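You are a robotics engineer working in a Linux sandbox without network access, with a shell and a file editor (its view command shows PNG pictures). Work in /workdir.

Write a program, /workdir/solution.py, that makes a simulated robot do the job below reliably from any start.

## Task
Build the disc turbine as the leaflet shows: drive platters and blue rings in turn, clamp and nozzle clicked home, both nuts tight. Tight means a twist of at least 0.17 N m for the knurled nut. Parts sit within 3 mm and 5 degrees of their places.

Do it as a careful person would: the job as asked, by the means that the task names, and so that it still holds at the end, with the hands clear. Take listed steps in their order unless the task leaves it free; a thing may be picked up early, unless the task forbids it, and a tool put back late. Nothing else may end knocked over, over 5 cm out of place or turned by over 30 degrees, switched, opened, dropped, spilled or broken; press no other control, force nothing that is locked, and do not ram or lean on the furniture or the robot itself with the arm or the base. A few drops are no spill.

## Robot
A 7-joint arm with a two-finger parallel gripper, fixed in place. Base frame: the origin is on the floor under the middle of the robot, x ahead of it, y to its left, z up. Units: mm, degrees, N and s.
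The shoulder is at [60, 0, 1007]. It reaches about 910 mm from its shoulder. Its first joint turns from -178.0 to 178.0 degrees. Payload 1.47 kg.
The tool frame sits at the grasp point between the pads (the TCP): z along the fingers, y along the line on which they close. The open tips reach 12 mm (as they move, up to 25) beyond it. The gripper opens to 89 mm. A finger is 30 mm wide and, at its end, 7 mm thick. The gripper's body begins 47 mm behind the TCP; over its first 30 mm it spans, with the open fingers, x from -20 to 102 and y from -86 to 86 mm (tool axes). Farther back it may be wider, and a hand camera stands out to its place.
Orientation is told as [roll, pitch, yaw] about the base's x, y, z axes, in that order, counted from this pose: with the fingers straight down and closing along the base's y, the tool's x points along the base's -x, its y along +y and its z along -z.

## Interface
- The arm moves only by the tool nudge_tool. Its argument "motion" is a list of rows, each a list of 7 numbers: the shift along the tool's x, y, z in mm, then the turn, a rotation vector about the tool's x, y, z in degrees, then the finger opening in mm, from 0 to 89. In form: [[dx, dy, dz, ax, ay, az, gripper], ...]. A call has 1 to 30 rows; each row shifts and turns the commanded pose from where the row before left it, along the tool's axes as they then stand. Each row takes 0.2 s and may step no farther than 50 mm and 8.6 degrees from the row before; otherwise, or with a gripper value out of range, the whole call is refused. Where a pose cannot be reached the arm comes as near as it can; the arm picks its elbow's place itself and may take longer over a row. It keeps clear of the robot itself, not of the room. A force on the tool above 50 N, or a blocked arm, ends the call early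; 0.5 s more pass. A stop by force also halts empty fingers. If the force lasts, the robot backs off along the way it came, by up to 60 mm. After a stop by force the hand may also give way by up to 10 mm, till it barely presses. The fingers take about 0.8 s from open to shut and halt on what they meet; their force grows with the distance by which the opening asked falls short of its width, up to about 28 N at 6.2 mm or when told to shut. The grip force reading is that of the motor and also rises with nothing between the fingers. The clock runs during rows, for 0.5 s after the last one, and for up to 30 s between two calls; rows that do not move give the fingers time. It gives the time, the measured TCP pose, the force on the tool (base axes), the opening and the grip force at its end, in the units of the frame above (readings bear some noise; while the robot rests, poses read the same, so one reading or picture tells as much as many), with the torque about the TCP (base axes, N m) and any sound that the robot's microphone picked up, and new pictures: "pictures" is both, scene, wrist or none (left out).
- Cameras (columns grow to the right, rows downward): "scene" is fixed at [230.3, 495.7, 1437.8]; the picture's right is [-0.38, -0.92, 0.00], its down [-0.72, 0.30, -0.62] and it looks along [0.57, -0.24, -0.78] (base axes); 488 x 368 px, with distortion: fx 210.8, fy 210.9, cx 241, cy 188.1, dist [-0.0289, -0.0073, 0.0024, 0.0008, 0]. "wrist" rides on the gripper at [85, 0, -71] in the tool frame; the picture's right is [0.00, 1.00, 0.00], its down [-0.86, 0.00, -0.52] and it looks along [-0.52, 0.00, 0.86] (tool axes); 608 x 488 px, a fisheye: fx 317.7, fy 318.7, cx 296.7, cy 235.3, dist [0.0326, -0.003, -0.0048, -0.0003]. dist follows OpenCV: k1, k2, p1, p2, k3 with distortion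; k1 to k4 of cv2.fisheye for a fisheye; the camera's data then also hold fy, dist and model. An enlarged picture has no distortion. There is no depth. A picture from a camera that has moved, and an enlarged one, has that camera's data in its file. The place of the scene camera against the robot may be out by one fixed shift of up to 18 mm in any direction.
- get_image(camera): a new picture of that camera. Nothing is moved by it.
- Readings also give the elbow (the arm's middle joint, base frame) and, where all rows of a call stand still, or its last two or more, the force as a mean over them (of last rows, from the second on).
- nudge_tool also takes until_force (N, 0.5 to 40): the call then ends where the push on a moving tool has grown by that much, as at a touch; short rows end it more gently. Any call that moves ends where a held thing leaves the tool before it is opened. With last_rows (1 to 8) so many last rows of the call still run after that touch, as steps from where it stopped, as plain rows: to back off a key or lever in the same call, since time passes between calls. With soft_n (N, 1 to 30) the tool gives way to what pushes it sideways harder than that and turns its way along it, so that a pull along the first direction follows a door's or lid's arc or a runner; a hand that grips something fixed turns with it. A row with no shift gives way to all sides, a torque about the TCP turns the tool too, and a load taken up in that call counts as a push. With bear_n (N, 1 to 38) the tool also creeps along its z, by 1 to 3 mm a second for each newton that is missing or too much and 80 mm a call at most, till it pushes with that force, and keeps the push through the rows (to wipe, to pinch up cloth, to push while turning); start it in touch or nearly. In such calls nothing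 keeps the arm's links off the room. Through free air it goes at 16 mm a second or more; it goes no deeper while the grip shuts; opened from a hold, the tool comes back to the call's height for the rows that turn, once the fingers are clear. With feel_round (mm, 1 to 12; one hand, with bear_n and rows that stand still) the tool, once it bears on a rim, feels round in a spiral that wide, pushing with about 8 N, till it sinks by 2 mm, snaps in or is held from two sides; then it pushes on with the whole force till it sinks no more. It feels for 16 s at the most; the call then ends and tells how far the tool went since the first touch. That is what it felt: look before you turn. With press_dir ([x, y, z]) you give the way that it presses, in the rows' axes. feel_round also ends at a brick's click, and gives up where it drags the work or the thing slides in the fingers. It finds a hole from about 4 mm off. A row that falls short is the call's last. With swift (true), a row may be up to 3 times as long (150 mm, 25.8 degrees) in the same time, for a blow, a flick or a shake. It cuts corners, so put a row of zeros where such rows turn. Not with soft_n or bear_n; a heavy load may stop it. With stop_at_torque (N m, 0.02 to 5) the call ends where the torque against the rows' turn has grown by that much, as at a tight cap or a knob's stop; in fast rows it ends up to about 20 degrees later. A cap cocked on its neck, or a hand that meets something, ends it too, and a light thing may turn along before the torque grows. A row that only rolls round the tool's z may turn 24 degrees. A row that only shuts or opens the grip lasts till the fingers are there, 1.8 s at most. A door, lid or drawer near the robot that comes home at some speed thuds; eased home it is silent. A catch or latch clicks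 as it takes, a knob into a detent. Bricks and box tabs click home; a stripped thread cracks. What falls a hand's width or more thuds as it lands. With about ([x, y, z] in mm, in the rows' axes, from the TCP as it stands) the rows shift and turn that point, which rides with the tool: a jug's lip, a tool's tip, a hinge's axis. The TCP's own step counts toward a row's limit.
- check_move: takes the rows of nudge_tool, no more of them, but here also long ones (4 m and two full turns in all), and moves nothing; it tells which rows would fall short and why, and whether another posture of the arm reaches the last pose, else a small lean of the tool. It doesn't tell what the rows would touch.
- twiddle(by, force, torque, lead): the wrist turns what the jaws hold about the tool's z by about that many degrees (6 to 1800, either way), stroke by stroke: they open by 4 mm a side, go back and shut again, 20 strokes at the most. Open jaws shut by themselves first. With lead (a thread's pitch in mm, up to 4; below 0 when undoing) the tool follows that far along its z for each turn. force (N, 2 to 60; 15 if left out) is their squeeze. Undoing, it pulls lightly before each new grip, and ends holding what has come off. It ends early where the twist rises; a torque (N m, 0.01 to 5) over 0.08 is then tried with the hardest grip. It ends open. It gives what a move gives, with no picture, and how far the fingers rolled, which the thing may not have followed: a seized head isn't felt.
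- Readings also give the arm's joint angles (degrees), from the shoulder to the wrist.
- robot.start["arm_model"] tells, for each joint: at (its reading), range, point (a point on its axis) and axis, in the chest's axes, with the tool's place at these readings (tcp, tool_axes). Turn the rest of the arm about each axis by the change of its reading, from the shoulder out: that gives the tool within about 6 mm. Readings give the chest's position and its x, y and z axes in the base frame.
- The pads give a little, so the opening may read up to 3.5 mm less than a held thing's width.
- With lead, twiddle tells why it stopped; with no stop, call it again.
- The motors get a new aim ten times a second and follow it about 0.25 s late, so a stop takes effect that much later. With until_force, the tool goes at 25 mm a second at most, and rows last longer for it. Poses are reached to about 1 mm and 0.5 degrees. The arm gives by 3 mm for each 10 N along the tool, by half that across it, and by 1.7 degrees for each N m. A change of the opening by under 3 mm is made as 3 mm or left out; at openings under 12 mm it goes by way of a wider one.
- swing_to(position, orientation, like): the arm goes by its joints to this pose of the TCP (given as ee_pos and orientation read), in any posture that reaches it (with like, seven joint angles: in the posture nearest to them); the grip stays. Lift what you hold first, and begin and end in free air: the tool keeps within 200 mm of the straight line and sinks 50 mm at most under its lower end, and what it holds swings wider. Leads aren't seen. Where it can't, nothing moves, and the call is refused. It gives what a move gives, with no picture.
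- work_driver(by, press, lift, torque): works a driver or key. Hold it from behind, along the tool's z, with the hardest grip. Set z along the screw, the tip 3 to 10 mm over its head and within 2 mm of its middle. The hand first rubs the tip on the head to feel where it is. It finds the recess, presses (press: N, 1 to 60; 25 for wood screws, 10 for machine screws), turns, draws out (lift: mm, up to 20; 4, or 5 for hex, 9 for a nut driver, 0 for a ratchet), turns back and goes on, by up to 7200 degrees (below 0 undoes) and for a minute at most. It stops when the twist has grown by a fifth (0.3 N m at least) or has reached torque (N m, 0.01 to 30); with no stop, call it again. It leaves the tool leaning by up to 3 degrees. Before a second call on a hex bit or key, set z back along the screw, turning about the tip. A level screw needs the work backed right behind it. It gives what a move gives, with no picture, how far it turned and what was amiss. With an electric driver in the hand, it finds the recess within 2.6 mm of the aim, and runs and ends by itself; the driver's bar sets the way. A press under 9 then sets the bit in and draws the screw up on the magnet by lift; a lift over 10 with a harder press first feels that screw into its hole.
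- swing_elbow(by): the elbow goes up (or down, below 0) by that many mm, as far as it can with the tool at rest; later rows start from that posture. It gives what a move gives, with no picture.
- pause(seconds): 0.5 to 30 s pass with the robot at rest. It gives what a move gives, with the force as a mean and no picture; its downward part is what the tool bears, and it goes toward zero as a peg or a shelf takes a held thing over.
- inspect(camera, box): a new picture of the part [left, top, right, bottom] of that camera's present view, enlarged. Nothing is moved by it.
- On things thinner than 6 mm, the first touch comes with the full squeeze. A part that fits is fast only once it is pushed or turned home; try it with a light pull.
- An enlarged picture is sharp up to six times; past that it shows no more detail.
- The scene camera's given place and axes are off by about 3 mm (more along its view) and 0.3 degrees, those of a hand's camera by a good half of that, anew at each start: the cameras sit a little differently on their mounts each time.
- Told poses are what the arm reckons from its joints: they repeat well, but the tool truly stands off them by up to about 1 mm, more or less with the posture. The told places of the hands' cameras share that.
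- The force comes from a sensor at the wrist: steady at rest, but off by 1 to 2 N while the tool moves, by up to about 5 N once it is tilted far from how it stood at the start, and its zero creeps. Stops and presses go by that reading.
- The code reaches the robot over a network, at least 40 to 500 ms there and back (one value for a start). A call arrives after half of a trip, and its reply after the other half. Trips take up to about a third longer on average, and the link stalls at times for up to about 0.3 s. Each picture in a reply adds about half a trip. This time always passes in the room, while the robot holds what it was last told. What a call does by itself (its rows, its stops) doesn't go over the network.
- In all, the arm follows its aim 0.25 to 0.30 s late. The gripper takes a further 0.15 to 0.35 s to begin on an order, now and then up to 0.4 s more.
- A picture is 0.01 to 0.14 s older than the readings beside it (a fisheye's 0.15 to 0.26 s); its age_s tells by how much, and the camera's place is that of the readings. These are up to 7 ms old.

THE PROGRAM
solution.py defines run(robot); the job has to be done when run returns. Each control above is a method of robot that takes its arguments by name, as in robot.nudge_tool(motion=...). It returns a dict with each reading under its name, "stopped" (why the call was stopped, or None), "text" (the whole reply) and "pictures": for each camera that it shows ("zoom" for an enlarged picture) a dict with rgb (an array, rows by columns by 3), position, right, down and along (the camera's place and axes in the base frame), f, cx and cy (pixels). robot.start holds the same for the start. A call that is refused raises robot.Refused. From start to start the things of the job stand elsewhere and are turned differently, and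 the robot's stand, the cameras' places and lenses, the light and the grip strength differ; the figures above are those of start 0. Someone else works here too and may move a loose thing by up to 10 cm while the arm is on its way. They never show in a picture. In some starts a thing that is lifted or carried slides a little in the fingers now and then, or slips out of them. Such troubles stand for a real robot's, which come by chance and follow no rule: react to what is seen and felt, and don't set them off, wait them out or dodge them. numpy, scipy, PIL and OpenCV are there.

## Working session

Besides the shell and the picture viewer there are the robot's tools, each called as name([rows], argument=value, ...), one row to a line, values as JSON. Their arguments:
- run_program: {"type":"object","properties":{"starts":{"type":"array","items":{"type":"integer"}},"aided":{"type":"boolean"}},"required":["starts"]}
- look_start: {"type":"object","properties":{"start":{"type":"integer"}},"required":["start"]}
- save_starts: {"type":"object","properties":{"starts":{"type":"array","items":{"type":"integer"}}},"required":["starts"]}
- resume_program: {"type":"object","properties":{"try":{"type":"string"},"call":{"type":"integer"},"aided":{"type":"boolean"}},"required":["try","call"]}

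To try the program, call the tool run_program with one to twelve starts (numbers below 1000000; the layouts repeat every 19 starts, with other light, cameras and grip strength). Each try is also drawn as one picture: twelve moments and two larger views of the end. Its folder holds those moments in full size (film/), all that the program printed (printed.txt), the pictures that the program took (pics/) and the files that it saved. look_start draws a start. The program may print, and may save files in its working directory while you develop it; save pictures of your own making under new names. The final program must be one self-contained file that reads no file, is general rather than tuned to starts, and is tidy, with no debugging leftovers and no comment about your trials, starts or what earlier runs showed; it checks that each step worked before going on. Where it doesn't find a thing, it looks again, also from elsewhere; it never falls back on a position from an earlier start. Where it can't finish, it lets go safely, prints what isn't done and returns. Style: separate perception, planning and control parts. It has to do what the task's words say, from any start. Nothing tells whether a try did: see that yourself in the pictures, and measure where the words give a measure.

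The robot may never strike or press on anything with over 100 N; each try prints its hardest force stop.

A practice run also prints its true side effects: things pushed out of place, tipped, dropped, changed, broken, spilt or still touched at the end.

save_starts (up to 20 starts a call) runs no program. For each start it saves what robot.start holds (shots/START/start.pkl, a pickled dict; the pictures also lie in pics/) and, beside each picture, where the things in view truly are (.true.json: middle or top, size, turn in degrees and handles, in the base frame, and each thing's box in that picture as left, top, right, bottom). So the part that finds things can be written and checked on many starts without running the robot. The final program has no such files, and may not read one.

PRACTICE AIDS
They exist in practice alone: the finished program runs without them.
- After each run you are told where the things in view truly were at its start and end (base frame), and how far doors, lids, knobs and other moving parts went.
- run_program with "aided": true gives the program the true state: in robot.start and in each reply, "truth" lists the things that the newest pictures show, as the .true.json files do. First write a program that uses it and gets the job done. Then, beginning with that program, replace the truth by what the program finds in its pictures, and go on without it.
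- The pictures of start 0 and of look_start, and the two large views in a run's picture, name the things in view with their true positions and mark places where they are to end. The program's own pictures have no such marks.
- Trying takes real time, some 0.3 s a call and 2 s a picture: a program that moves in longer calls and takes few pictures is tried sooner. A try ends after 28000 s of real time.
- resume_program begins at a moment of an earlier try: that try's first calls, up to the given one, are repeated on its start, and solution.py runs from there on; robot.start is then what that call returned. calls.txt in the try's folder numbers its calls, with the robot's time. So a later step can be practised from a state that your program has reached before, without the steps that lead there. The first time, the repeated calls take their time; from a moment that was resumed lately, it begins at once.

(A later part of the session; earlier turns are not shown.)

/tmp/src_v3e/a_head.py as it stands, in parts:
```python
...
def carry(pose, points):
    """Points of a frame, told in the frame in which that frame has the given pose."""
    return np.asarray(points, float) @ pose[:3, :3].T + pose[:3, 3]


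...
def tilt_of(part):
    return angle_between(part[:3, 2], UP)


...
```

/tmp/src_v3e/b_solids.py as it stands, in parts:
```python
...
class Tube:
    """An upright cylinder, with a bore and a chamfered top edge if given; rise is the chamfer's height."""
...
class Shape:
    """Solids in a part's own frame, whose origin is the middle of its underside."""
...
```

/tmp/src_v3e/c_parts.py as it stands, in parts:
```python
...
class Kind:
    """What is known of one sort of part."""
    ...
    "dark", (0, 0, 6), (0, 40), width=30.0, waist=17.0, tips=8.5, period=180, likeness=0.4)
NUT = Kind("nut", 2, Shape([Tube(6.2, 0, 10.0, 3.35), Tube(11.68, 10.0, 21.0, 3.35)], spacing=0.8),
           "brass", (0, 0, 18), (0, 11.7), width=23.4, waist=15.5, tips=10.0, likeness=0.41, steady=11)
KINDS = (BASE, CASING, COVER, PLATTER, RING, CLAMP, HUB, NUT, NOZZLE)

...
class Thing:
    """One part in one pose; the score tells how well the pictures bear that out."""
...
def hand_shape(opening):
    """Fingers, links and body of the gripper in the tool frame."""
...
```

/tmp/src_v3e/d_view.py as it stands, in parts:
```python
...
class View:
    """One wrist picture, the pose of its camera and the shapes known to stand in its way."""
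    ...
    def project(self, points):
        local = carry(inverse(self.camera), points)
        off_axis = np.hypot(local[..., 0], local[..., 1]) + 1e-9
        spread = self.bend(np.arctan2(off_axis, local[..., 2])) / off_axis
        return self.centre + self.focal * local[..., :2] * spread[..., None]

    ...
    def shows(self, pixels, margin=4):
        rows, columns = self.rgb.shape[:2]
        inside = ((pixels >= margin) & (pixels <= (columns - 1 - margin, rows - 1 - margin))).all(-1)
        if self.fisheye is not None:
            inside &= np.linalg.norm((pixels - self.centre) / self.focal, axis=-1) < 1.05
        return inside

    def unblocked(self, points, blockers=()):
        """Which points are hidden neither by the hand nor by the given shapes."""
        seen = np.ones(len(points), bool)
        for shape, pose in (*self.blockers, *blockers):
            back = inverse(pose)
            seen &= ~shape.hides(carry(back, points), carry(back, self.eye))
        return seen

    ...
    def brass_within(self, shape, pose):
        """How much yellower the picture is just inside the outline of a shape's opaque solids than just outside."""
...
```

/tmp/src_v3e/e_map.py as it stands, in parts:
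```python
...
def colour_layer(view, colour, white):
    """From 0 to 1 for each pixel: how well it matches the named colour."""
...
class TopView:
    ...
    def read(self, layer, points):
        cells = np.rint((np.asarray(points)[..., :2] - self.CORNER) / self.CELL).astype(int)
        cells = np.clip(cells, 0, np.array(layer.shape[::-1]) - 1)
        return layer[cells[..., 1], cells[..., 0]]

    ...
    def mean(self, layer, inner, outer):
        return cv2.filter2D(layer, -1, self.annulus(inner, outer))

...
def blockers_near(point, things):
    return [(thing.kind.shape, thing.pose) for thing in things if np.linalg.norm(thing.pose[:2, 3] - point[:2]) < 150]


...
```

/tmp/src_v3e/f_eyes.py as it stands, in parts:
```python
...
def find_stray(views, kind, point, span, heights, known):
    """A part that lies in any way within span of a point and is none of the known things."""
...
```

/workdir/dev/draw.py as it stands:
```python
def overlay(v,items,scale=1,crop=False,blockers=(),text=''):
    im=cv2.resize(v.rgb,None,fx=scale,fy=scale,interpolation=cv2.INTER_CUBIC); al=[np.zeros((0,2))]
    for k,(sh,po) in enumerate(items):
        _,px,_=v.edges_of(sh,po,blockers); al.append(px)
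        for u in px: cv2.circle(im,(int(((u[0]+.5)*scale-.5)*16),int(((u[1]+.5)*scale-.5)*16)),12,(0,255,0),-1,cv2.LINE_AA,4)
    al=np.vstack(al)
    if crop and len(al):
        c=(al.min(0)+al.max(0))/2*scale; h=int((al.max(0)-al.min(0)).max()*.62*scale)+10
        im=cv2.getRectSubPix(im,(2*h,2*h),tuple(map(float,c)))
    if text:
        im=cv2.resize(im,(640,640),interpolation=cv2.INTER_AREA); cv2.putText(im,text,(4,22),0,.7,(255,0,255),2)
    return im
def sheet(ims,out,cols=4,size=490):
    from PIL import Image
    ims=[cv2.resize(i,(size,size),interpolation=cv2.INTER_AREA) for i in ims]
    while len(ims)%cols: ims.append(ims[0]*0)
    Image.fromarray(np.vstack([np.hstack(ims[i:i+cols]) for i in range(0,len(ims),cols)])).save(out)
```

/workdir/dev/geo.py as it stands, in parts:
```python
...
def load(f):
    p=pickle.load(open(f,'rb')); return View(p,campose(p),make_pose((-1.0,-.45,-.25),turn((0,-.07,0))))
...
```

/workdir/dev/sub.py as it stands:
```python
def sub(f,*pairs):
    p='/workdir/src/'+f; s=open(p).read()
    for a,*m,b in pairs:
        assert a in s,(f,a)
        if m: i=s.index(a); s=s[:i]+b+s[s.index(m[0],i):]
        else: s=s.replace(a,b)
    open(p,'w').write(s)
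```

```bash
cd /workdir && cat src/d_view.py src/e_map.py; nproc; free -g | head -2
```

```text
# ======================================================================================
# Perception
# ======================================================================================

DIRECTIONS = 12


def told_camera(picture):
    axes = np.column_stack([picture["right"], picture["down"], picture["along"]])
    return make_pose(picture["position"], Rotation.from_matrix(axes).as_matrix())


class View:
    """One wrist picture, the pose of its camera and the shapes known to stand in its way."""

    def __init__(self, rgb, focal, centre, fisheye, camera, blockers):
        self.rgb, self.focal, self.centre, self.fisheye = rgb, focal, centre, fisheye
        self.camera, self.blockers = camera, list(blockers)
        tone = cv2.GaussianBlur(rgb.astype(np.float32), (0, 0), 0.8)
        self.slope_x = cv2.Sobel(tone, cv2.CV_32F, 1, 0, scale=0.125)
        self.slope_y = cv2.Sobel(tone, cv2.CV_32F, 0, 1, scale=0.125)
        self.grain = float(np.median(np.linalg.norm(self.slope_x[::2, ::2], axis=2))) + 0.3

    @classmethod
    def of(cls, picture, mount_error, blockers):
        return cls(np.asarray(picture["rgb"], np.uint8),
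                   np.array([picture["f"], picture.get("fy", picture["f"])], float),
                   np.array([picture["cx"], picture["cy"]], float),
                   np.array(picture["dist"], float) if picture.get("model") == "fisheye" else None,
                   told_camera(picture) @ mount_error, blockers)

    def reduced(self, point, pixels_per_mm):
        """The same view with at most the given resolution at a point."""
        factor = pixels_per_mm / self.pixels_per_mm(point)
        if factor > 0.85:
            return self
        rgb = cv2.resize(self.rgb, None, fx=factor, fy=factor, interpolation=cv2.INTER_AREA)
        return View(rgb, self.focal * factor, (self.centre + 0.5) * factor - 0.5, self.fisheye,
                    self.camera, self.blockers)

    def corrected(self, mount_error):
        return View(self.rgb, self.focal, self.centre, self.fisheye, self.camera @ mount_error, self.blockers)

    @property
    def eye(self):
        return self.camera[:3, 3]

    def bend(self, angle):
        """Distance from the picture's centre, in focal lengths, of a ray at this angle (radians)."""
        if self.fisheye is None:
            return np.tan(np.minimum(angle, 1.5))
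        return angle * np.polyval([*self.fisheye[::-1], 1.0], np.minimum(angle, 1.3) ** 2)

    def project(self, points):
        local = carry(inverse(self.camera), points)
        off_axis = np.hypot(local[..., 0], local[..., 1]) + 1e-9
        spread = self.bend(np.arctan2(off_axis, local[..., 2])) / off_axis
        return self.centre + self.focal * local[..., :2] * spread[..., None]

    def rays(self, pixels):
        flat = (pixels - self.centre) / self.focal
        angles = np.linspace(0, 1.4, 300)
        angle = np.interp(np.linalg.norm(flat, axis=1), self.bend(angles), angles)
        return np.c_[unit(flat) * np.sin(angle)[:, None], np.cos(angle)] @ self.camera[:3, :3].T

    def shows(self, pixels, margin=4):
        rows, columns = self.rgb.shape[:2]
        inside = ((pixels >= margin) & (pixels <= (columns - 1 - margin, rows - 1 - margin))).all(-1)
        if self.fisheye is not None:
            inside &= np.linalg.norm((pixels - self.centre) / self.focal, axis=-1) < 1.05
        return inside

    def unblocked(self, points, blockers=()):
        """Which points are hidden neither by the hand nor by the given shapes."""
        seen = np.ones(len(points), bool)
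        for shape, pose in (*self.blockers, *blockers):
            back = inverse(pose)
            seen &= ~shape.hides(carry(back, points), carry(back, self.eye))
        return seen

    @cached_property
    def open_area(self):
        """1 for each pixel that looks past the hand, else 0."""
        rows, columns = self.rgb.shape[:2]
        grid = np.stack(np.meshgrid(np.arange(2, columns, 4), np.arange(2, rows, 4)), -1)
        pixels = grid.reshape(-1, 2)
        free = self.shows(pixels, 1) & self.unblocked(self.eye + 400 * self.rays(pixels))
        free = cv2.erode(free.reshape(grid.shape[:2]).astype(np.float32), np.ones((3, 3)))
        return cv2.resize(free, (columns, rows))

    def pixels_per_mm(self, point):
        step = self.project(point + np.vstack([np.zeros(3), self.camera[:3, 0]]))
        return float(np.linalg.norm(step[1] - step[0]))

    def edges_of(self, shape, pose, blockers=()):
        """The edge points of a shape that this picture shows, their pixels and the edges' normals."""
        points, tangents = shape.visible_edges(carry(inverse(pose), self.eye))
        points, tangents = carry(pose, points), tangents @ pose[:3, :3].T
        pixels = self.project(points)
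        run = self.project(points + 0.1 * tangents) - pixels
        keep = self.shows(pixels) & self.unblocked(points, blockers)
        keep &= np.linalg.norm(run, axis=1) > 0.025 * self.pixels_per_mm(pose[:3, 3])
        return points[keep], pixels[keep], unit(np.c_[-run[:, 1], run[:, 0]])[keep]

    def contrast(self, pixels, normals):
        """Colour change across and along edges, at a grid of pixels with one row for each normal."""
        grid = pixels.astype(np.float32)
        slope_x = cv2.remap(self.slope_x, grid, None, cv2.INTER_LINEAR)
        slope_y = cv2.remap(self.slope_y, grid, None, cv2.INTER_LINEAR)
        nx, ny = (normals[:, k, None, None].astype(np.float32) for k in (0, 1))
        across, along = slope_x * nx + slope_y * ny, slope_y * nx - slope_x * ny
        return (np.sqrt(np.einsum("ijk,ijk->ij", across, across)),
                np.sqrt(np.einsum("ijk,ijk->ij", along, along)))

    def edge_strength(self, pixels, normals):
        """From 0 to 1: how plainly an edge with the given normal runs through each pixel."""
        across, along = self.contrast(pixels, normals)
        return across ** 2 / (across ** 2 + (3.0 * along) ** 2 + (2.5 * self.grain) ** 2)

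    def edge_maps(self, known):
        """The strength of the edges that the known shapes do not explain, in one map for each direction."""
        sightings = [self.edges_of(shape, pose, known) for shape, pose in known]
        maps = []
        for nx, ny, _ in map(heading, np.arange(DIRECTIONS) * 180 / DIRECTIONS):
            across = np.linalg.norm(self.slope_x * nx + self.slope_y * ny, axis=2)
            along = np.linalg.norm(self.slope_y * nx - self.slope_x * ny, axis=2)
            strength = across ** 2 / (across ** 2 + (2.5 * along) ** 2 + (2.5 * self.grain) ** 2)
            explained = np.zeros(strength.shape, np.uint8)
            for _, pixels, normals in sightings:
                columns, rows = np.rint(pixels[np.abs(normals @ (nx, ny)) > 0.85]).astype(int).T
                explained[rows, columns] = 1
            maps.append(np.float32(strength * (1 - 0.75 * cv2.dilate(explained, np.ones((3, 3))))))
        return maps

    def response(self, edge_maps, shape, pose, pivot, columns, rows):
        """How well the edges of a shape would fit if its pivot lay on each of some pixels."""
        points, tangents = shape.visible_edges(carry(inverse(pose), self.eye))
        ends = self.project(carry(pose, np.stack([points, points + 0.1 * tangents])[:, ::1 + len(points) // 140]))
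        run = ends[1] - ends[0]
        directions = np.rint(np.arctan2(run[:, 0], -run[:, 1]) / np.pi * DIRECTIONS).astype(int) % DIRECTIONS
        corner, size = (columns.min(), rows.min()), np.array([np.ptp(columns), np.ptp(rows)]) + 1
        middles = np.rint(ends[0] - self.project(pivot)) + corner + (size - 1) / 2
        total = sum(cv2.getRectSubPix(edge_maps[direction], size.tolist(), middle.tolist())
                    for direction, middle in zip(directions, middles))
        return total[rows - corner[1], columns - corner[0]] / len(middles)

    def brass_within(self, shape, pose):
        """How much yellower the picture is just inside the outline of a shape's opaque solids than just outside."""
        mask = np.zeros(self.rgb.shape[:2], np.float32)
        for solid in shape.opaque:
            pixels = self.project(carry(pose, np.vstack([rim for rim, _, _ in solid.edges(1.0)])))
            cv2.fillConvexPoly(mask, cv2.convexHull(np.rint(pixels).astype(np.int32)), 1.0)
        border = (mask - cv2.GaussianBlur(mask, (0, 0), 1.2 * self.pixels_per_mm(pose[:3, 3]))) * self.open_area
        yellow = np.log((self.rgb[..., 1] + 20.0) / (self.rgb[..., 2] + 20.0))
        return float((border * (yellow - np.median(yellow))).sum() / (np.abs(border).sum() + 10))

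    def nearest_edges(self, pixels, normals, reach):
        """Distance along each normal to the likeliest edge within reach, and a weight for it."""
        steps = np.linspace(-reach, reach, 2 * int(np.ceil(reach / 0.5)) + 1)
        grid = pixels[:, None] + steps[None, :, None] * normals[:, None]
        across = cv2.blur(self.contrast(grid, normals)[0], (3, 1))
        strength = self.edge_strength(grid, normals)[:, 1:-1]
        before, here, after = across[:, :-2], across[:, 1:-1], across[:, 2:]
        merit = ((here >= before) & (here > after)) * strength * np.sqrt(here)
        best = np.arange(len(pixels)), (merit * np.exp(-1.5 * (steps[1:-1] / reach) ** 2)).argmax(1)
        bend = np.minimum(before[best] - 2 * here[best] + after[best], -1e-9)
        fraction = np.clip(0.5 * (before[best] - after[best]) / bend, -0.5, 0.5)
        return steps[1:-1][best[1]] + fraction * (steps[1] - steps[0]), strength[best] * (merit[best] > 0)


def body_colour(view):
    """The colour of the gripper's white body, which fills the foot of a whole wrist picture."""
    patch = view.rgb[-len(view.rgb) // 12:].reshape(-1, 3).astype(float)
    return np.median(patch[patch[:, 1] >= np.median(patch[:, 1])], 0)


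def white_of(views):
    colours = np.array([body_colour(view) for view in views])
    return np.median(colours / colours[:, 1:2], 0)


def ramp(values, zero, one):
    return np.clip((values - zero) / (one - zero), 0, 1)


def colour_layer(view, colour, white):
    """From 0 to 1 for each pixel: how well it matches the named colour."""
    red, green, blue = cv2.split(np.log(view.rgb.astype(np.float32) / white.astype(np.float32) + 4))
    if colour == "red":
        return ramp(red - green, 0.3, 0.6) * ramp(green - blue, 0.5, 0.3)
    if colour == "blue":
        return ramp(blue - red, 0.1, 0.45)
    if colour == "brass":
        return ramp(green - blue - 0.5 * (red - green), 0.17, 0.38) * ramp(red - green, 0.5, 0.35)
    if colour == "grey":
        return ramp(red - blue, 0.2, -0.02)
    shade = np.float32(np.log(body_colour(view)[1] + 4)) - green
    if colour == "shade":
        return shade
    if colour == "dark":
        return ramp(shade, 0.1, 0.7) * ramp(np.abs(red - blue), 0.45, 0.25)
    if colour == "steel":
        return np.maximum(ramp(red - blue, 0.14, 0.02), ramp(shade, 0.1, 0.5) * ramp(red - blue, 0.4, 0.25))
    warmth = cv2.blur(red - blue, (3, 3))
    if colour == "wood":
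        return ramp(warmth, 0.04, 0.14) * ramp(shade, 1.1, 0.8)
    return ramp(warmth, 0.04, 0.09) * ramp(warmth, 0.3, 0.24) * ramp(shade, 0.8, 0.5)


def alike(kind, other):
    return kind.colour == other.colour or {kind.colour, other.colour} <= {"grey", "steel", "dark"}


class TopView:
    """Colour maps of level planes, put together from whole wrist pictures."""
    CELL, COARSE = 2.0, 4
    CORNER, SIZE = np.array([-240.0, -960.0]), (1280, 1920)  # covers the reach of the arm

    def __init__(self, views, white=None):
        self.views, self.white, self.layers = views, white_of(views) if white is None else white, {}
        size = np.array(self.SIZE) / (self.CELL * self.COARSE)
        nodes = np.stack(np.meshgrid(np.arange(size[0]), np.arange(size[1])), -1)
        self.nodes = self.CORNER + self.CELL * (self.COARSE * (nodes + 0.5) - 0.5)

    def layer(self, colour, height):
        """The map of one colour, as if everything lay at that height."""
        key = colour, round(height)
        if key not in self.layers:
            points = np.dstack([self.nodes, np.full(self.nodes.shape[:2], height)])
            total = weights = 0.0
            for view in self.views:
                steepness = np.maximum(unit(view.eye - points)[..., 2] - 0.45, 0) ** 2
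                maps = cv2.resize(np.dstack([view.project(points), steepness]).astype(np.float32), None,
                                  fx=self.COARSE, fy=self.COARSE)
                pixels = np.ascontiguousarray(maps[..., :2])
                weight = maps[..., 2] * cv2.remap(view.open_area, pixels, None, cv2.INTER_LINEAR)
                image = cv2.blur(colour_layer(view, colour, self.white), (3, 3))
                total = total + weight * cv2.remap(image, pixels, None, cv2.INTER_LINEAR)
                weights = weights + weight
            self.layers[key] = total / (weights + 1e-5)
        return self.layers[key]

    def read(self, layer, points):
        cells = np.rint((np.asarray(points)[..., :2] - self.CORNER) / self.CELL).astype(int)
        cells = np.clip(cells, 0, np.array(layer.shape[::-1]) - 1)
        return layer[cells[..., 1], cells[..., 0]]

    def annulus(self, inner, outer):
        """A filter that gives the mean between two radii."""
        radius = np.hypot(*np.meshgrid(around(outer, self.CELL), around(outer, self.CELL)))
        inside = ((radius >= inner) & (radius <= outer)).astype(np.float32)
        return inside / inside.sum()

    def mean(self, layer, inner, outer):
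        return cv2.filter2D(layer, -1, self.annulus(inner, outer))

    def blank(self, layer, point, radius):
        cell = np.rint((point[:2] - self.CORNER) / self.CELL).astype(int)
        cv2.circle(layer, cell.tolist(), int(radius / self.CELL), 0, -1)

    def peaks(self, merit, height, apart, least, most):
        """Yields the highest points of a map with their values."""
        for _ in range(most):
            _, best, _, cell = cv2.minMaxLoc(merit)
            if best < least:
                return
            point = np.array([*(self.CORNER + self.CELL * np.array(cell)), height])
            yield point, best
            self.blank(merit, point, apart)

    def spots(self, kind, height, most):
        """Middles of the rings or discs that stand out from their ground most like the kind's face."""
        inner, outer = kind.face_radii
        ground = self.layer(kind.ground, height)
        contrast = (2 * self.layer(kind.colour, height) - ground) / 3
        if kind.ground == "bench":  # wider patches, such as the floor beyond the bench's edge, do not count
            contrast = cv2.morphologyEx(contrast, cv2.MORPH_TOPHAT, np.uint8(self.annulus(0, outer + 14) > 0))
        merit = self.mean(contrast, inner, outer) - self.mean(contrast, outer + 4, outer + 13)
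        merit *= ramp(self.mean(ground, outer + 4, outer + 13), 0.1, 0.4)
        return self.peaks(merit, height, outer + 8, 0.2, most)

    def changes(self, kind, height, earlier, known):
        """Places that have changed since an earlier top view and now have the kind's colour."""
        colour, outer = self.layer(kind.colour, height), kind.face_radii[1]
        changed = np.maximum(ramp(np.abs(self.layer("shade", height) - earlier.layer("shade", height)), 0.1, 0.3),
                             ramp(colour - earlier.layer(kind.colour, height), 0.1, 0.5))
        evidence = changed * (0.15 + colour)
        for thing in known:
            self.blank(evidence, thing.face, thing.kind.face_radii[1] * alike(thing.kind, kind))
        return self.peaks(self.mean(evidence, 0, outer), height, outer + 15, 0.15, 4)

    def views_of(self, point, most=3):
        """The views that show a point best."""
        def quality(view):
            pixel = view.project(point)
            if not view.shows(pixel, 12):
                return 0.0
            return view.open_area[int(pixel[1]), int(pixel[0])] / np.linalg.norm(view.eye - point)

        ranked = sorted(self.views, key=quality, reverse=True)[:most]
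        return [view for view in ranked if quality(view) > 0.7 * quality(ranked[0])]


class BenchMap:
    """Where the bench is bare, and where large foreign things such as leaflets stand behind the kit."""

    def __init__(self, top, height, known, shoulder):
        self.top, self.height = top, height
        self.bare = top.layer("bench", height)
        self.clearing = cv2.distanceTransform(np.uint8(cv2.blur(self.bare, (7, 7)) > 0.55), cv2.DIST_L2, 3) * top.CELL
        foreign = cv2.morphologyEx(np.uint8(cv2.blur(self.bare, (5, 5)) < 0.8), cv2.MORPH_CLOSE, np.ones((5, 5)))
        top.blank(foreign, shoulder, 530)
        for thing in known:
            top.blank(foreign, thing.pose[:3, 3], thing.kind.shape.radius + (50 if thing.kind is PLATTER else 8))
        foreign = cv2.morphologyEx(foreign, cv2.MORPH_OPEN, np.uint8(top.annulus(0, 45) > 0))
        self.depth = cv2.distanceTransform(foreign, cv2.DIST_L2, 3) * top.CELL

    def clutter(self, points):
        return 1.0 - self.top.read(self.bare, points)

    def elbow_room(self, points):
        """How far the bare bench stretches round each point."""
        return self.top.read(self.clearing, points)

    def overhang(self, points):
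        """How far each point reaches over a large foreign thing."""
        return self.top.read(self.depth, points)


LEAST_LEAD, SURE_LEAD = 0.17, 0.3  # scores in whole pictures: worth a closer look, and beyond doubt


def occupies(thing, point):
    """Whether a point lies over the face by which a thing was spotted."""
    return np.linalg.norm((thing.face - point)[:2]) < thing.kind.face_radii[1] + 6


def blockers_near(point, things):
    return [(thing.kind.shape, thing.pose) for thing in things if np.linalg.norm(thing.pose[:2, 3] - point[:2]) < 150]


def find_things(top, kind, bench, known=()):
    """Candidates for a kind of part that stand clear of the known things, the likeliest first."""
    yaws = np.arange(0, max(kind.period, 1), 20 if kind is NOZZLE else 12)
    shifts, turns = (around(3, 1.5), around(4, 2)) if len(yaws) > 3 else (around(6, 1), 0)
    changes, found = grid_of(shifts, shifts, 0, 0, 0, turns), []
    for point, merit in top.spots(kind, bench + kind.rest + kind.face[2], kind.count + (15 if kind.large else 35)):
        views = top.views_of(point)
        if views and not any(occupies(thing, point) for thing in known):
            guesses = [make_pose(point, turn((0, 0, yaw))) @ make_pose(np.negative(kind.face)) for yaw in yaws]
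            matcher = Matcher(views, kind.shape, blockers_near(point, known), kind.face)
            pose, score = matcher.best_fit(guesses, changes, ON_BENCH, tries=2)
            pose = upright(*pose[:2, 3], bench + kind.rest, yaw_of(pose))
            found.append(Thing(kind, pose, score * min(merit / 0.6, 1.0)))
    distinct = []
    for thing in sorted(found, key=lambda thing: -thing.score):
        if not any(occupies(other, thing.face) for other in distinct):
            distinct.append(thing)
    return distinct


def likely_places(top, earlier, kind, bench, known):
    """Where to look for a missing part: at things that look like it, and where the bench has changed."""
    points = [thing.waist for thing in find_things(top, kind, bench, known)[:3] if thing.score > LEAST_LEAD]
    changes = [change for height in (5, 22, 45) for change in top.changes(kind, bench + height, earlier, known)]
    points[1:1] = [point for point, _ in sorted(changes, key=lambda change: -change[1])]
    return [point for index, point in enumerate(points)
            if all(np.linalg.norm((point - other) * LEVEL) > 18 for other in points[:index])]


2
               total        used        free      shared  buff/cache   available
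Mem:               3           0           3           0           0           3
```

```bash
cd /workdir && cp -r src /tmp/src_v3f && python3 - <<'EOF'
exec(open('/workdir/dev/sub.py').read())
sub('c_parts.py',('''NUT = Kind("nut", 2, Shape([Tube(6.2, 0, 10.0, 3.35), Tube(11.68, 10.0, 21.0, 3.35)], spacing=0.8),
           "brass",''','''NUT = Kind("nut", 2, Shape(
    [Tube(6.95, 0, 1.0, 4.1), Tube(6.95, 1.0, 10.0, 3.35), Tube(11.68, 10.0, 21.0, 3.35)], spacing=0.8),
    "brass",'''))
EOF
python3 dev/tcases.py nut - 0/2 > /tmp/n0 & python3 dev/tcases.py nut - 1/2 > /tmp/n1; wait; cat /tmp/n0 /tmp/n1
python3 - <<'EOF'
exec(open('/workdir/dev/lib.py').read())
import re
K={k.name:k for k in KINDS}
for f in sorted(glob.glob('/workdir/runs/*/printed.txt')):
    d=f.split('/')[-2]
    if d<'017': continue
    n=0; out=[]
    for l in open(f):
        m=re.match(r'\s+stray (\w+) near .* score ([\d.]+) mid (.*) tilt (\d+)',l)
        if m:
            r=float(m[2])/K[m[1]].likeness
            if 0.7<r<1.2: out.append(f'{n}:{m[1]} {r:.2f} t{m[4]}')
            n+=1
    if out: print(d,'; '.join(out))
EOF
```

```text
ok  014_start42 1 nut 0.64 [1.39, 1.56] [462. 179. 750.] 0 (463, 179, 750, 0) 10s
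ok  015_start45 11 nut 0.63 [1.52, 1.57] [489. 323. 817.] 90 (489, 323, 817, 90) 14s
ok  015_start45 23 nut 0.65 [1.54, 1.63] [488. 323. 817.] 90 (488, 323, 817, 90) 14s
ok  017_start43 18 nut 0.65 [1.63, 1.53] [429. 341. 756.] 66 (430, 341, 756, 66) 10s
ok  017_start45 27 nut 0.54 [1.17, 1.44] [511. 324. 816.] 180 (511, 323, 816, 180) 13s
ok  017_start47 19 nut 0.65 [1.52, 1.66] [303. 237. 751.] 90 (304, 237, 751, 90) 9s
ok  017_start49 17 nut 0.61 [1.54, 1.33] [457. 136. 750.] 0 (456, 136, 750, 0) 11s
7 of 7
ok  015_start45 9 nut 0.66 [1.62, 1.6] [489. 323. 817.] 90 (489, 322, 817, 90) 15s
ok  015_start45 22 nut 0.68 [1.64, 1.69] [488. 323. 818.] 90 (488, 322, 817, 90) 10s
ok  015_start45 24 nut 0.66 [1.65, 1.54] [488. 323. 817.] 90 (488, 322, 817, 90) 14s
ok  017_start45 20 nut 0.50 [1.06, 1.43] [466. 320. 821.] 128 (466, 319, 821, 128) 10s
ok  017_start45 28 nut 0.63 [1.53, 1.53] [512. 324. 816.] 180 (511, 323, 816, 180) 10s
ok  017_start47 22 nut 0.63 [1.46, 1.58] [514. 376. 750.] 0 (514, 376, 750, 0) 12s
6 of 6
017_start43 13:nozzle 0.75 t48; 14:nozzle 0.81 t134; 17:nut 0.80 t61
017_start45 5:nozzle 0.86 t93; 18:nut 0.80 t58; 19:nut 0.78 t60; 20:nut 1.10 t51; 21:nut 0.76 t55; 23:nut 0.73 t4; 25:nut 0.73 t91; 26:nut 1.17 t52; 27:nut 0.98 t0; 29:nut 1.07 t0; 31:nut 1.02 t0; 32:nut 1.15 t0; 33:nut 1.07 t0; 34:nut 1.17 t0; 35:nut 1.02 t0; 39:nut 1.15 t0; 40:nut 1.10 t0; 42:nut 1.07 t0; 44:nut 1.10 t0; 45:nut 1.20 t0; 46:nut 1.15 t0; 47:nut 1.07 t0
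017_start47 11:nozzle 0.81 t108; 12:nozzle 0.75 t37; 13:nozzle 0.72 t100; 14:nozzle 0.81 t134; 20:nut 1.17 t90
017_start49 6:nozzle 0.81 t123; 11:nozzle 0.86 t43
018_start198 0:casing 0.78 t52; 3:casing 0.85 t53; 6:casing 0.89 t53; 23:casing 1.00 t52; 25:casing 1.04 t50; 26:casing 0.93 t41; 29:casing 0.81 t53; 30:casing 0.70 t56; 31:casing 0.93 t41; 47:casing 0.89 t51; 48:casing 1.07 t53; 49:casing 0.96 t51; 52:casing 0.85 t53; 54:casing 0.89 t40; 71:casing 1.07 t52; 72:casing 0.93 t51; 75:casing 0.81 t53; 77:casing 0.93 t52; 95:casing 0.89 t52
020_start53 0:casing 1.15 t90
020_start55 0:casing 0.96 t90; 3:casing 1.00 t90
020_start56 0:casing 1.04 t90; 9:nozzle 1.19 t90; 15:nozzle 1.11 t90
023_start53 0:casing 1.11 t90
023_start55 0:casing 1.15 t90
023_start56 1:casing 1.11 t90; 2:casing 1.04 t90
024_start53 4:casing 0.96 t90
024_start55 0:casing 1.07 t90
024_start56 0:casing 1.19 t90; 14:nozzle 1.17 t0
026_start304 2:nut 0.95 t177; 6:nut 0.93 t64
```

```bash
cd /workdir && cat > /tmp/false.py <<'EOF'
exec(open('/workdir/dev/lib.py').read())
K={k.name:k for k in KINDS}
def share(v,k,pose):
    mask=np.zeros(v.rgb.shape[:2],np.uint8)
    pts=carry(pose,k.shape.skin); px=v.project(pts); ok=v.shows(px)&v.unblocked(pts,BL)
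    if not ok.any(): return 0
    L=colour_layer(v,k.colour,np.ones(3)); c,r=np.rint(px[ok]).astype(int).T
    return round(float(L[r,c].mean()),2)
for a in sys.argv[1:]:
    d,n,ks=a.split(':'); s=pickle.load(open(f'/workdir/runs/{d}/strays.pkl','rb'))[int(n)]
    V=[View(cv2.imdecode(rgb,1),f,c,None,cam,[(hand_shape(89),tool)]) for rgb,f,c,cam,tool in s['views']]
    known=[Thing(K[a],b,c) for a,b,c in s['known']]; BL=blockers_near(s['point'],known)
    for k in (ks or s['kind']).split(','):
        k=K[k]; r=find_stray(V,k,s['point'],s['span'],s['heights'],known)
        print(d,n,k.name,f'{r.score/k.likeness:.2f}',round(tilt_of(r.pose)),[round(v.brass_within(k.shape,r.pose),2) for v in V],[share(v,k,r.pose) for v in V],flush=True)
EOF
python3 /tmp/false.py 026_start304:6:nut,ring,clamp,hub,nozzle,platter 026_start304:7: 026_start304:14: 017_start43:14: 017_start43:17: 017_start49:11: 017_start45:5: > /tmp/n0 &
python3 /tmp/false.py 026_start304:2: 017_start45:20: 017_start45:27: 017_start43:18: 015_start45:9: 020_start56:9: 020_start56:15: 024_start56:14: 017_start47:20: 017_start45:18: 017_start45:21: > /tmp/n1; wait; cat /tmp/n0; echo; cat /tmp/n1
```

```text
026_start304 6 nut 1.02 60 [0.0, -0.01] [0.19, 0.03]
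026_start304 6 ring 0.69 6 [-0.01, -0.01] [0.0, 0.0]
026_start304 6 clamp 0.00 0 [0.0, 0.0] [0.0, 0.0]
026_start304 6 hub 0.00 0 [0.0, 0.0] [0.0, 0.11]
026_start304 6 nozzle 0.69 137 [0.01, 0.0] [0.22, 0.02]
026_start304 6 platter 0.00 0 [0.0, -0.0] [0.0, 0.01]
026_start304 7 nut 0.00 0 [-0.0, -0.01] [0.0, 0.0]
026_start304 14 nut 0.00 0 [-0.0, 0.02] [0.75, 1.0]
017_start43 14 nozzle 0.79 135 [-0.0, 0.01] [0.06, 0.23]
017_start43 17 nut 0.00 0 [-0.0, -0.04] [0.24, 0.01]
017_start49 11 nozzle 0.78 40 [-0.01, -0.01] [0.75, 0.72]
017_start45 5 nozzle 1.11 89 [0.15, 0.16] [0.92, 0.92]

026_start304 2 nut 1.44 180 [0.14, 0.15] [0.98, 0.97]
017_start45 20 nut 1.23 128 [0.19, 0.21] [0.98, 0.96]
017_start45 27 nut 1.31 180 [0.16, 0.21] [0.96, 0.97]
017_start43 18 nut 1.58 66 [0.17, 0.15] [0.99, 0.98]
015_start45 9 nut 1.61 90 [0.18, 0.19] [0.96, 0.94]
020_start56 9 nozzle 1.19 90 [0.15, 0.15] [0.89, 0.94]
020_start56 15 nozzle 1.10 90 [0.14, 0.13] [0.91, 0.9]
024_start56 14 nozzle 1.18 0 [0.14, 0.09] [0.88, 0.84]
017_start47 20 nut 1.42 90 [0.14, 0.12] [0.94, 0.92]
017_start45 18 nut 0.00 0 [-0.0, -0.0] [0.02, 0.0]
017_start45 21 nut 0.00 0 [0.0, 0.0] [0.08, 0.09]
```

```bash
cd /workdir && CROP=1 S=500 python3 dev/tstray.py 020_start56:9,15 024_start56:14 017_start45:5; python3 dev/audit.py 026
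```

```text
020_start56 9 nozzle [446. 298. 861.] 0.43 [428.8 280.1 746.9] 90 truth {(429.0, 280.0, 747.0, 90)} 38s
020_start56 15 nozzle [564. 125. 750.] 0.40 [563.2 121.3 747.1] 90 truth {(563.0, 121.0, 747.0, 90)} 36s
024_start56 14 nozzle [520. 180. 757.] 0.42 [517.2 182.2 754.7] 0 truth {(517.0, 181.0, 756.0, 0)} 36s
017_start45 5 nozzle [478. 268. 745.] 0.40 [480.4 267.8 746.7] 89 truth {(480.0, 267.0, 747.0, 90)} 27s
hub tries {1: 8} pick -2.2..0.5 first -0.6..2.1 xy 0.14..0.6 z -0.36..0.36 tilt 0..0.4 | min s1 0.72 s2 0.71 held 0.63 base 0.71 seat 0.75 []
platter tries {1: 31, 2: 8, 7: 1} pick -1.2..1.6 first -0.4..25 xy 0.11..1.2 z -0.26..0.78 tilt 0..0.6 | min s1 0.77 s2 0.73 held 0.67 base 0.62 seat 0.77 []
ring tries {1: 29, 2: 3} pick -1.2..0.8 first -0.7..22 xy 0.022..1.2 z -0.66..0.57 tilt 0.1..0.6 | min s1 0.83 s2 0.80 held 0.73 base 0.57 seat 0.83 []
clamp tries {2: 8} pick -1..0.5 first 0.9..1.5 xy 0.37..0.6 z 1.4..2 tilt 0.1..0.4 | min s1 0.89 s2 0.89 held 0.74 base 0.58 seat 0.91 []
casing tries {1: 8} pick -0.4..1.4 first -0.8..0.2 xy 0.62..0.95 z -0.78..-0.36 tilt 0..0.2 | min s1 0.41 s2 0.36 held 0.32 base 0.62 seat 0.41 []
nozzle tries {1: 7} pick -1.5..0.8 first 5.3..7.2 xy 0.071..1 z -0.66..0.92 tilt 0.4..1.6 | min s1 0.61 s2 0.63 held 0.53 base 0.45 seat 0.58 ['309 stopped in row 8: the held thi']
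cover tries {1: 6} pick -1.5..0 first -0.6..-0 xy 0.092..0.82 z -0.75..-0.08 tilt 0..0.3 | min s1 0.67 s2 0.67 held 0.61 base 0.43 seat 0.63 ['304 stopped in row 9: the held thi', '308 it is no longer where it was s']
nut tries {4: 2, 2: 4, 7: 1, 1: 5, 5: 2} pick -1.1..1.2 first 5.5..13 xy 0.47..1.9 z -0.64..7.5 tilt 0.4..1.4 | min s1 0.69 s2 0.69 held 0.64 base 0.51 seat 0.70 ['304 it is no longer where it was s']
```

View /tmp/a.png

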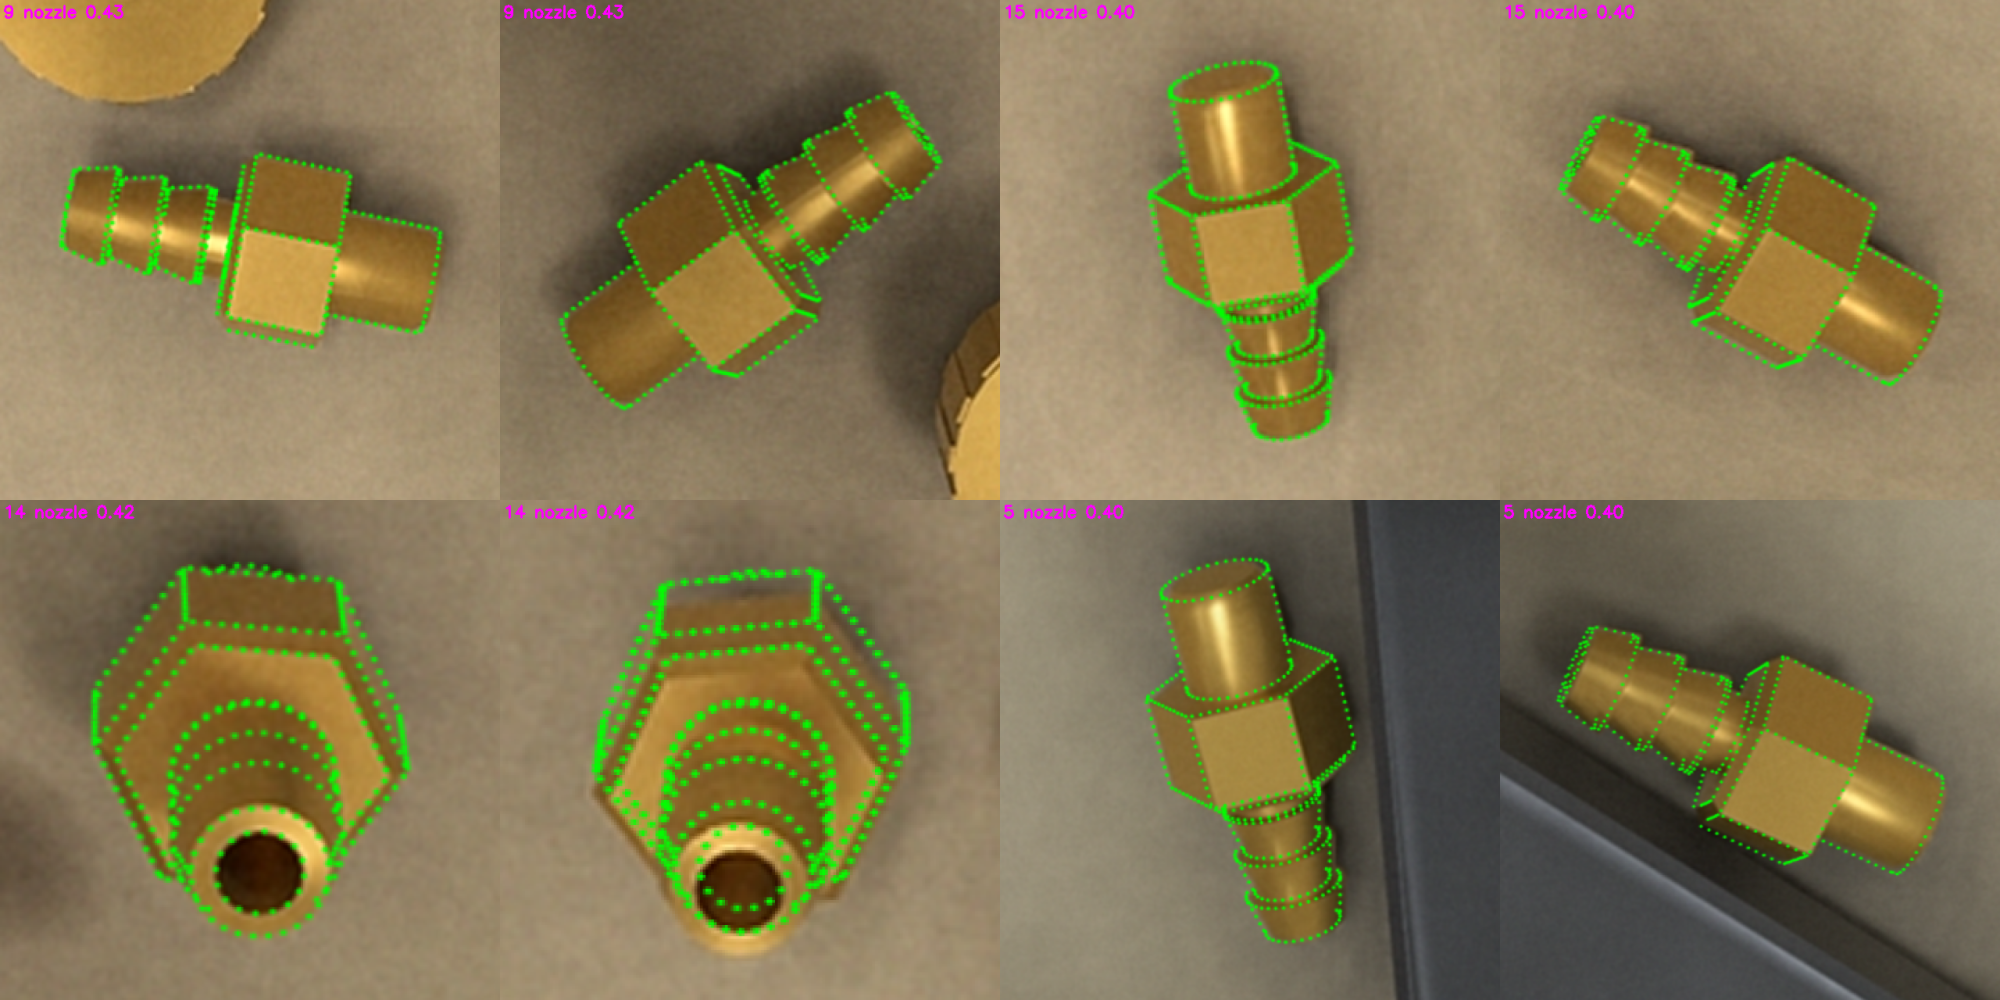

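```bash
cd /workdir && for f in runs/02[0-6]*/printed.txt runs/01[78]*/printed.txt; do grep -A1 "fit nozzle score 0\.[0-3]\|fit nozzle score 0\.4[0-4]" $f | grep -v "^--" | cut -c1-110 | paste - - | sed "s|^|${f:5:12} |; s/at \[.*\] yaw/yaw/" | cut -c1-150; done | head -70; cat dev/audit.py
```

```text
020_start55/      fit nozzle score 0.17 yaw 130.8 tilt 2.4 change [ 1.27 -1.03 -3.04  0.79 -2.31 	nozzle: it is not on its seat
020_start55/      fit nozzle score 0.42 yaw 144.8 tilt 91.0 change [-1.86  0.23  2.48 -5.86 -1.76	#229 r2 inspect
020_start55/      fit nozzle score 0.39 yaw 144.8 tilt 91.6 change [-3.07  0.23  3.49 -5.84 -2.33	#230 r10 nudge_tool {'motion': 16} t=839.6 p=[599.5,
020_start55/      fit nozzle score 0.42 yaw 12.6 tilt 0.5 change [-1.36 -0.2   1.7  -0.06  0.15  	#272 r3 inspect
020_start55/      fit nozzle score 0.44 yaw 16.7 tilt 2.8 change [ 0.59  0.07 -0.   -3.19  2.21 -	#273 r9 nudge_tool {'motion': 15, 'until_force': 6.0
020_start55/      fit nozzle score 0.43 yaw 12.4 tilt 1.5 change [-1.74 -0.26  1.62 -0.07  1.63  	#279 r2 inspect
020_start55/      fit nozzle score 0.36 yaw 12.9 tilt 2.6 change [-4.55 -0.28  4.12 -0.2  -2.47 -	#280 r8 nudge_tool {'motion': 17, 'until_force': 6.0
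020_start55/      fit nozzle score 0.37 yaw 12.6 tilt 0.3 change [0.7  0.03 1.08 0.   0.02 0.12]	#296 r2 inspect
020_start55/      fit nozzle score 0.39 yaw -10.9 tilt 15.5 change [  1.93   0.08  -2.06  11.44 -	#297 r8 nudge_tool {'motion': 16, 'until_force': 6.0
020_start55/      fit nozzle score 0.38 yaw -47.8 tilt 4.9 change [-2.65  0.38  3.27  0.19  4.99 	#334 r2 inspect
020_start55/      fit nozzle score 0.22 yaw -18.5 tilt 17.1 change [  4.13   0.02   8.86 -17.78  	#335 r8 nudge_tool {'motion': 16, 'until_force': 6.0
020_start55/      fit nozzle score 0.42 yaw -47.5 tilt 1.1 change [-1.31 -0.06  1.07  0.18  0.79 	#347 r2 inspect
020_start55/      fit nozzle score 0.23 yaw -46.2 tilt 4.2 change [ 4.87 -0.74  6.88  0.1   3.89 	#348 r8 nudge_tool {'motion': 15, 'until_force': 6.0
020_start55/      fit nozzle score 0.43 yaw -53.2 tilt 5.3 change [-2.47 -0.13  3.01  2.94  5.15 	#357 r4 nudge_tool {'motion': 17, 'until_force': 6.0
020_start55/      fit nozzle score 0.43 yaw -47.6 tilt 2.8 change [-1.12  0.16  1.06  0.08 -2.9  	#360 r4 nudge_tool {'motion': 16, 'until_force': 6.0
023_start56/      fit nozzle score 0.33 yaw -128.4 tilt 90.3 change [ 0.8   0.54  0.12  7.32 -5.9	nozzle: it is no longer where it was seen
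023_start56/      fit nozzle score 0.34 yaw -127.8 tilt 90.8 change [ 0.87  0.63  0.07  6.64 -6.1	nozzle: it is no longer where it was seen
023_start56/      fit nozzle score 0.31 yaw -118.0 tilt 91.5 change [ 0.92  0.69 -0.05  7.68 -5.5	nozzle: it is no longer where it was seen
024_start53/      fit nozzle score 0.16 yaw -46.0 tilt 0.3 change [ 0.96 -1.25 -9.67  0.02  0.33 	nozzle: it is not on its seat
024_start56/      fit nozzle score 0.42 yaw 8.4 tilt 6.1 change [ 2.74 -0.24 -1.04  0.43  6.01  0	#335 r2 inspect
024_start56/      fit nozzle score 0.42 yaw 8.5 tilt 4.5 change [ 4.07 -0.22 -2.64  0.31  4.39 -0	#336 r8 nudge_tool {'motion': 16, 'until_force': 6.0
025_start59/      fit nozzle score 0.44 yaw 126.4 tilt 1.5 change [-1.68 -1.72 -4.88 -0.89  1.24 	   error [-2.02 -1.96  2.13] 1.5
017_start47/      fit nozzle score 0.18 yaw -2.0 tilt 0.3 change [ 1.82 -1.41 -7.98 -0.14  0.28 3	nozzle: it is not on its seat
017_start49/      fit nozzle score 0.18 yaw 150.4 tilt 0.9 change [  0.69  -0.71 -10.27   0.31   	nozzle: it is not on its seat
import sys,re,glob,collections,numpy as np
R=collections.defaultdict(lambda:collections.defaultdict(list))
for pat in sys.argv[1:]:
  for f in sorted(glob.glob(f'/workdir/runs/{pat}*/printed.txt')):
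    for blk in open(f).read().split('\n== ')[1:]:
        name=blk.split('\n')[0]; k=name.split()[0]; r=R[k]
        for m in re.findall(rf'^{name}: (.*)',blk,re.M): r['set'].append(f.split('/')[-2][9:]+' '+m[:30])
        if 'fit base' not in blk or 'stray' in blk: continue
        pre,post=blk.split('fit base',1)
        lows=[np.array(m.split(),float) for m in re.findall(r'   lower \[(.*?)\]',post)]
        r['n'].append(len(lows)); r['first'].append(lows[0][2])
        r['pick']+=[float(re.findall(r'   lower \[(.*?)\]',pre)[-1].split()[2])]
        sc=[float(x) for x in re.findall(rf'fit {k} score (\S+)',blk)]
        for key,v in zip(('s1','s2','held'),sc): r[key].append(v)
        r['seat'].append(sc[-1]); r['base'].append(float(re.findall(r'fit base score (\S+)',blk)[0]))
        e=re.findall(r'error \[(.*?)\] (\S+)',blk)
        if e: v=np.array(e[0][0].split(),float); r['xy'].append(np.hypot(*v[:2])); r['z'].append(v[2]); r['tilt'].append(float(e[0][1]))
for k,r in R.items():
    print(k,'tries',dict(collections.Counter(r['n'])),' '.join(f'{q} {min(r[q]):.2g}..{max(r[q]):.2g}' for q in ('pick','first','xy','z','tilt')),'| min',' '.join(f'{q} {min(r[q]):.2f}' for q in ('s1','s2','held','base','seat')),r['set'])
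```

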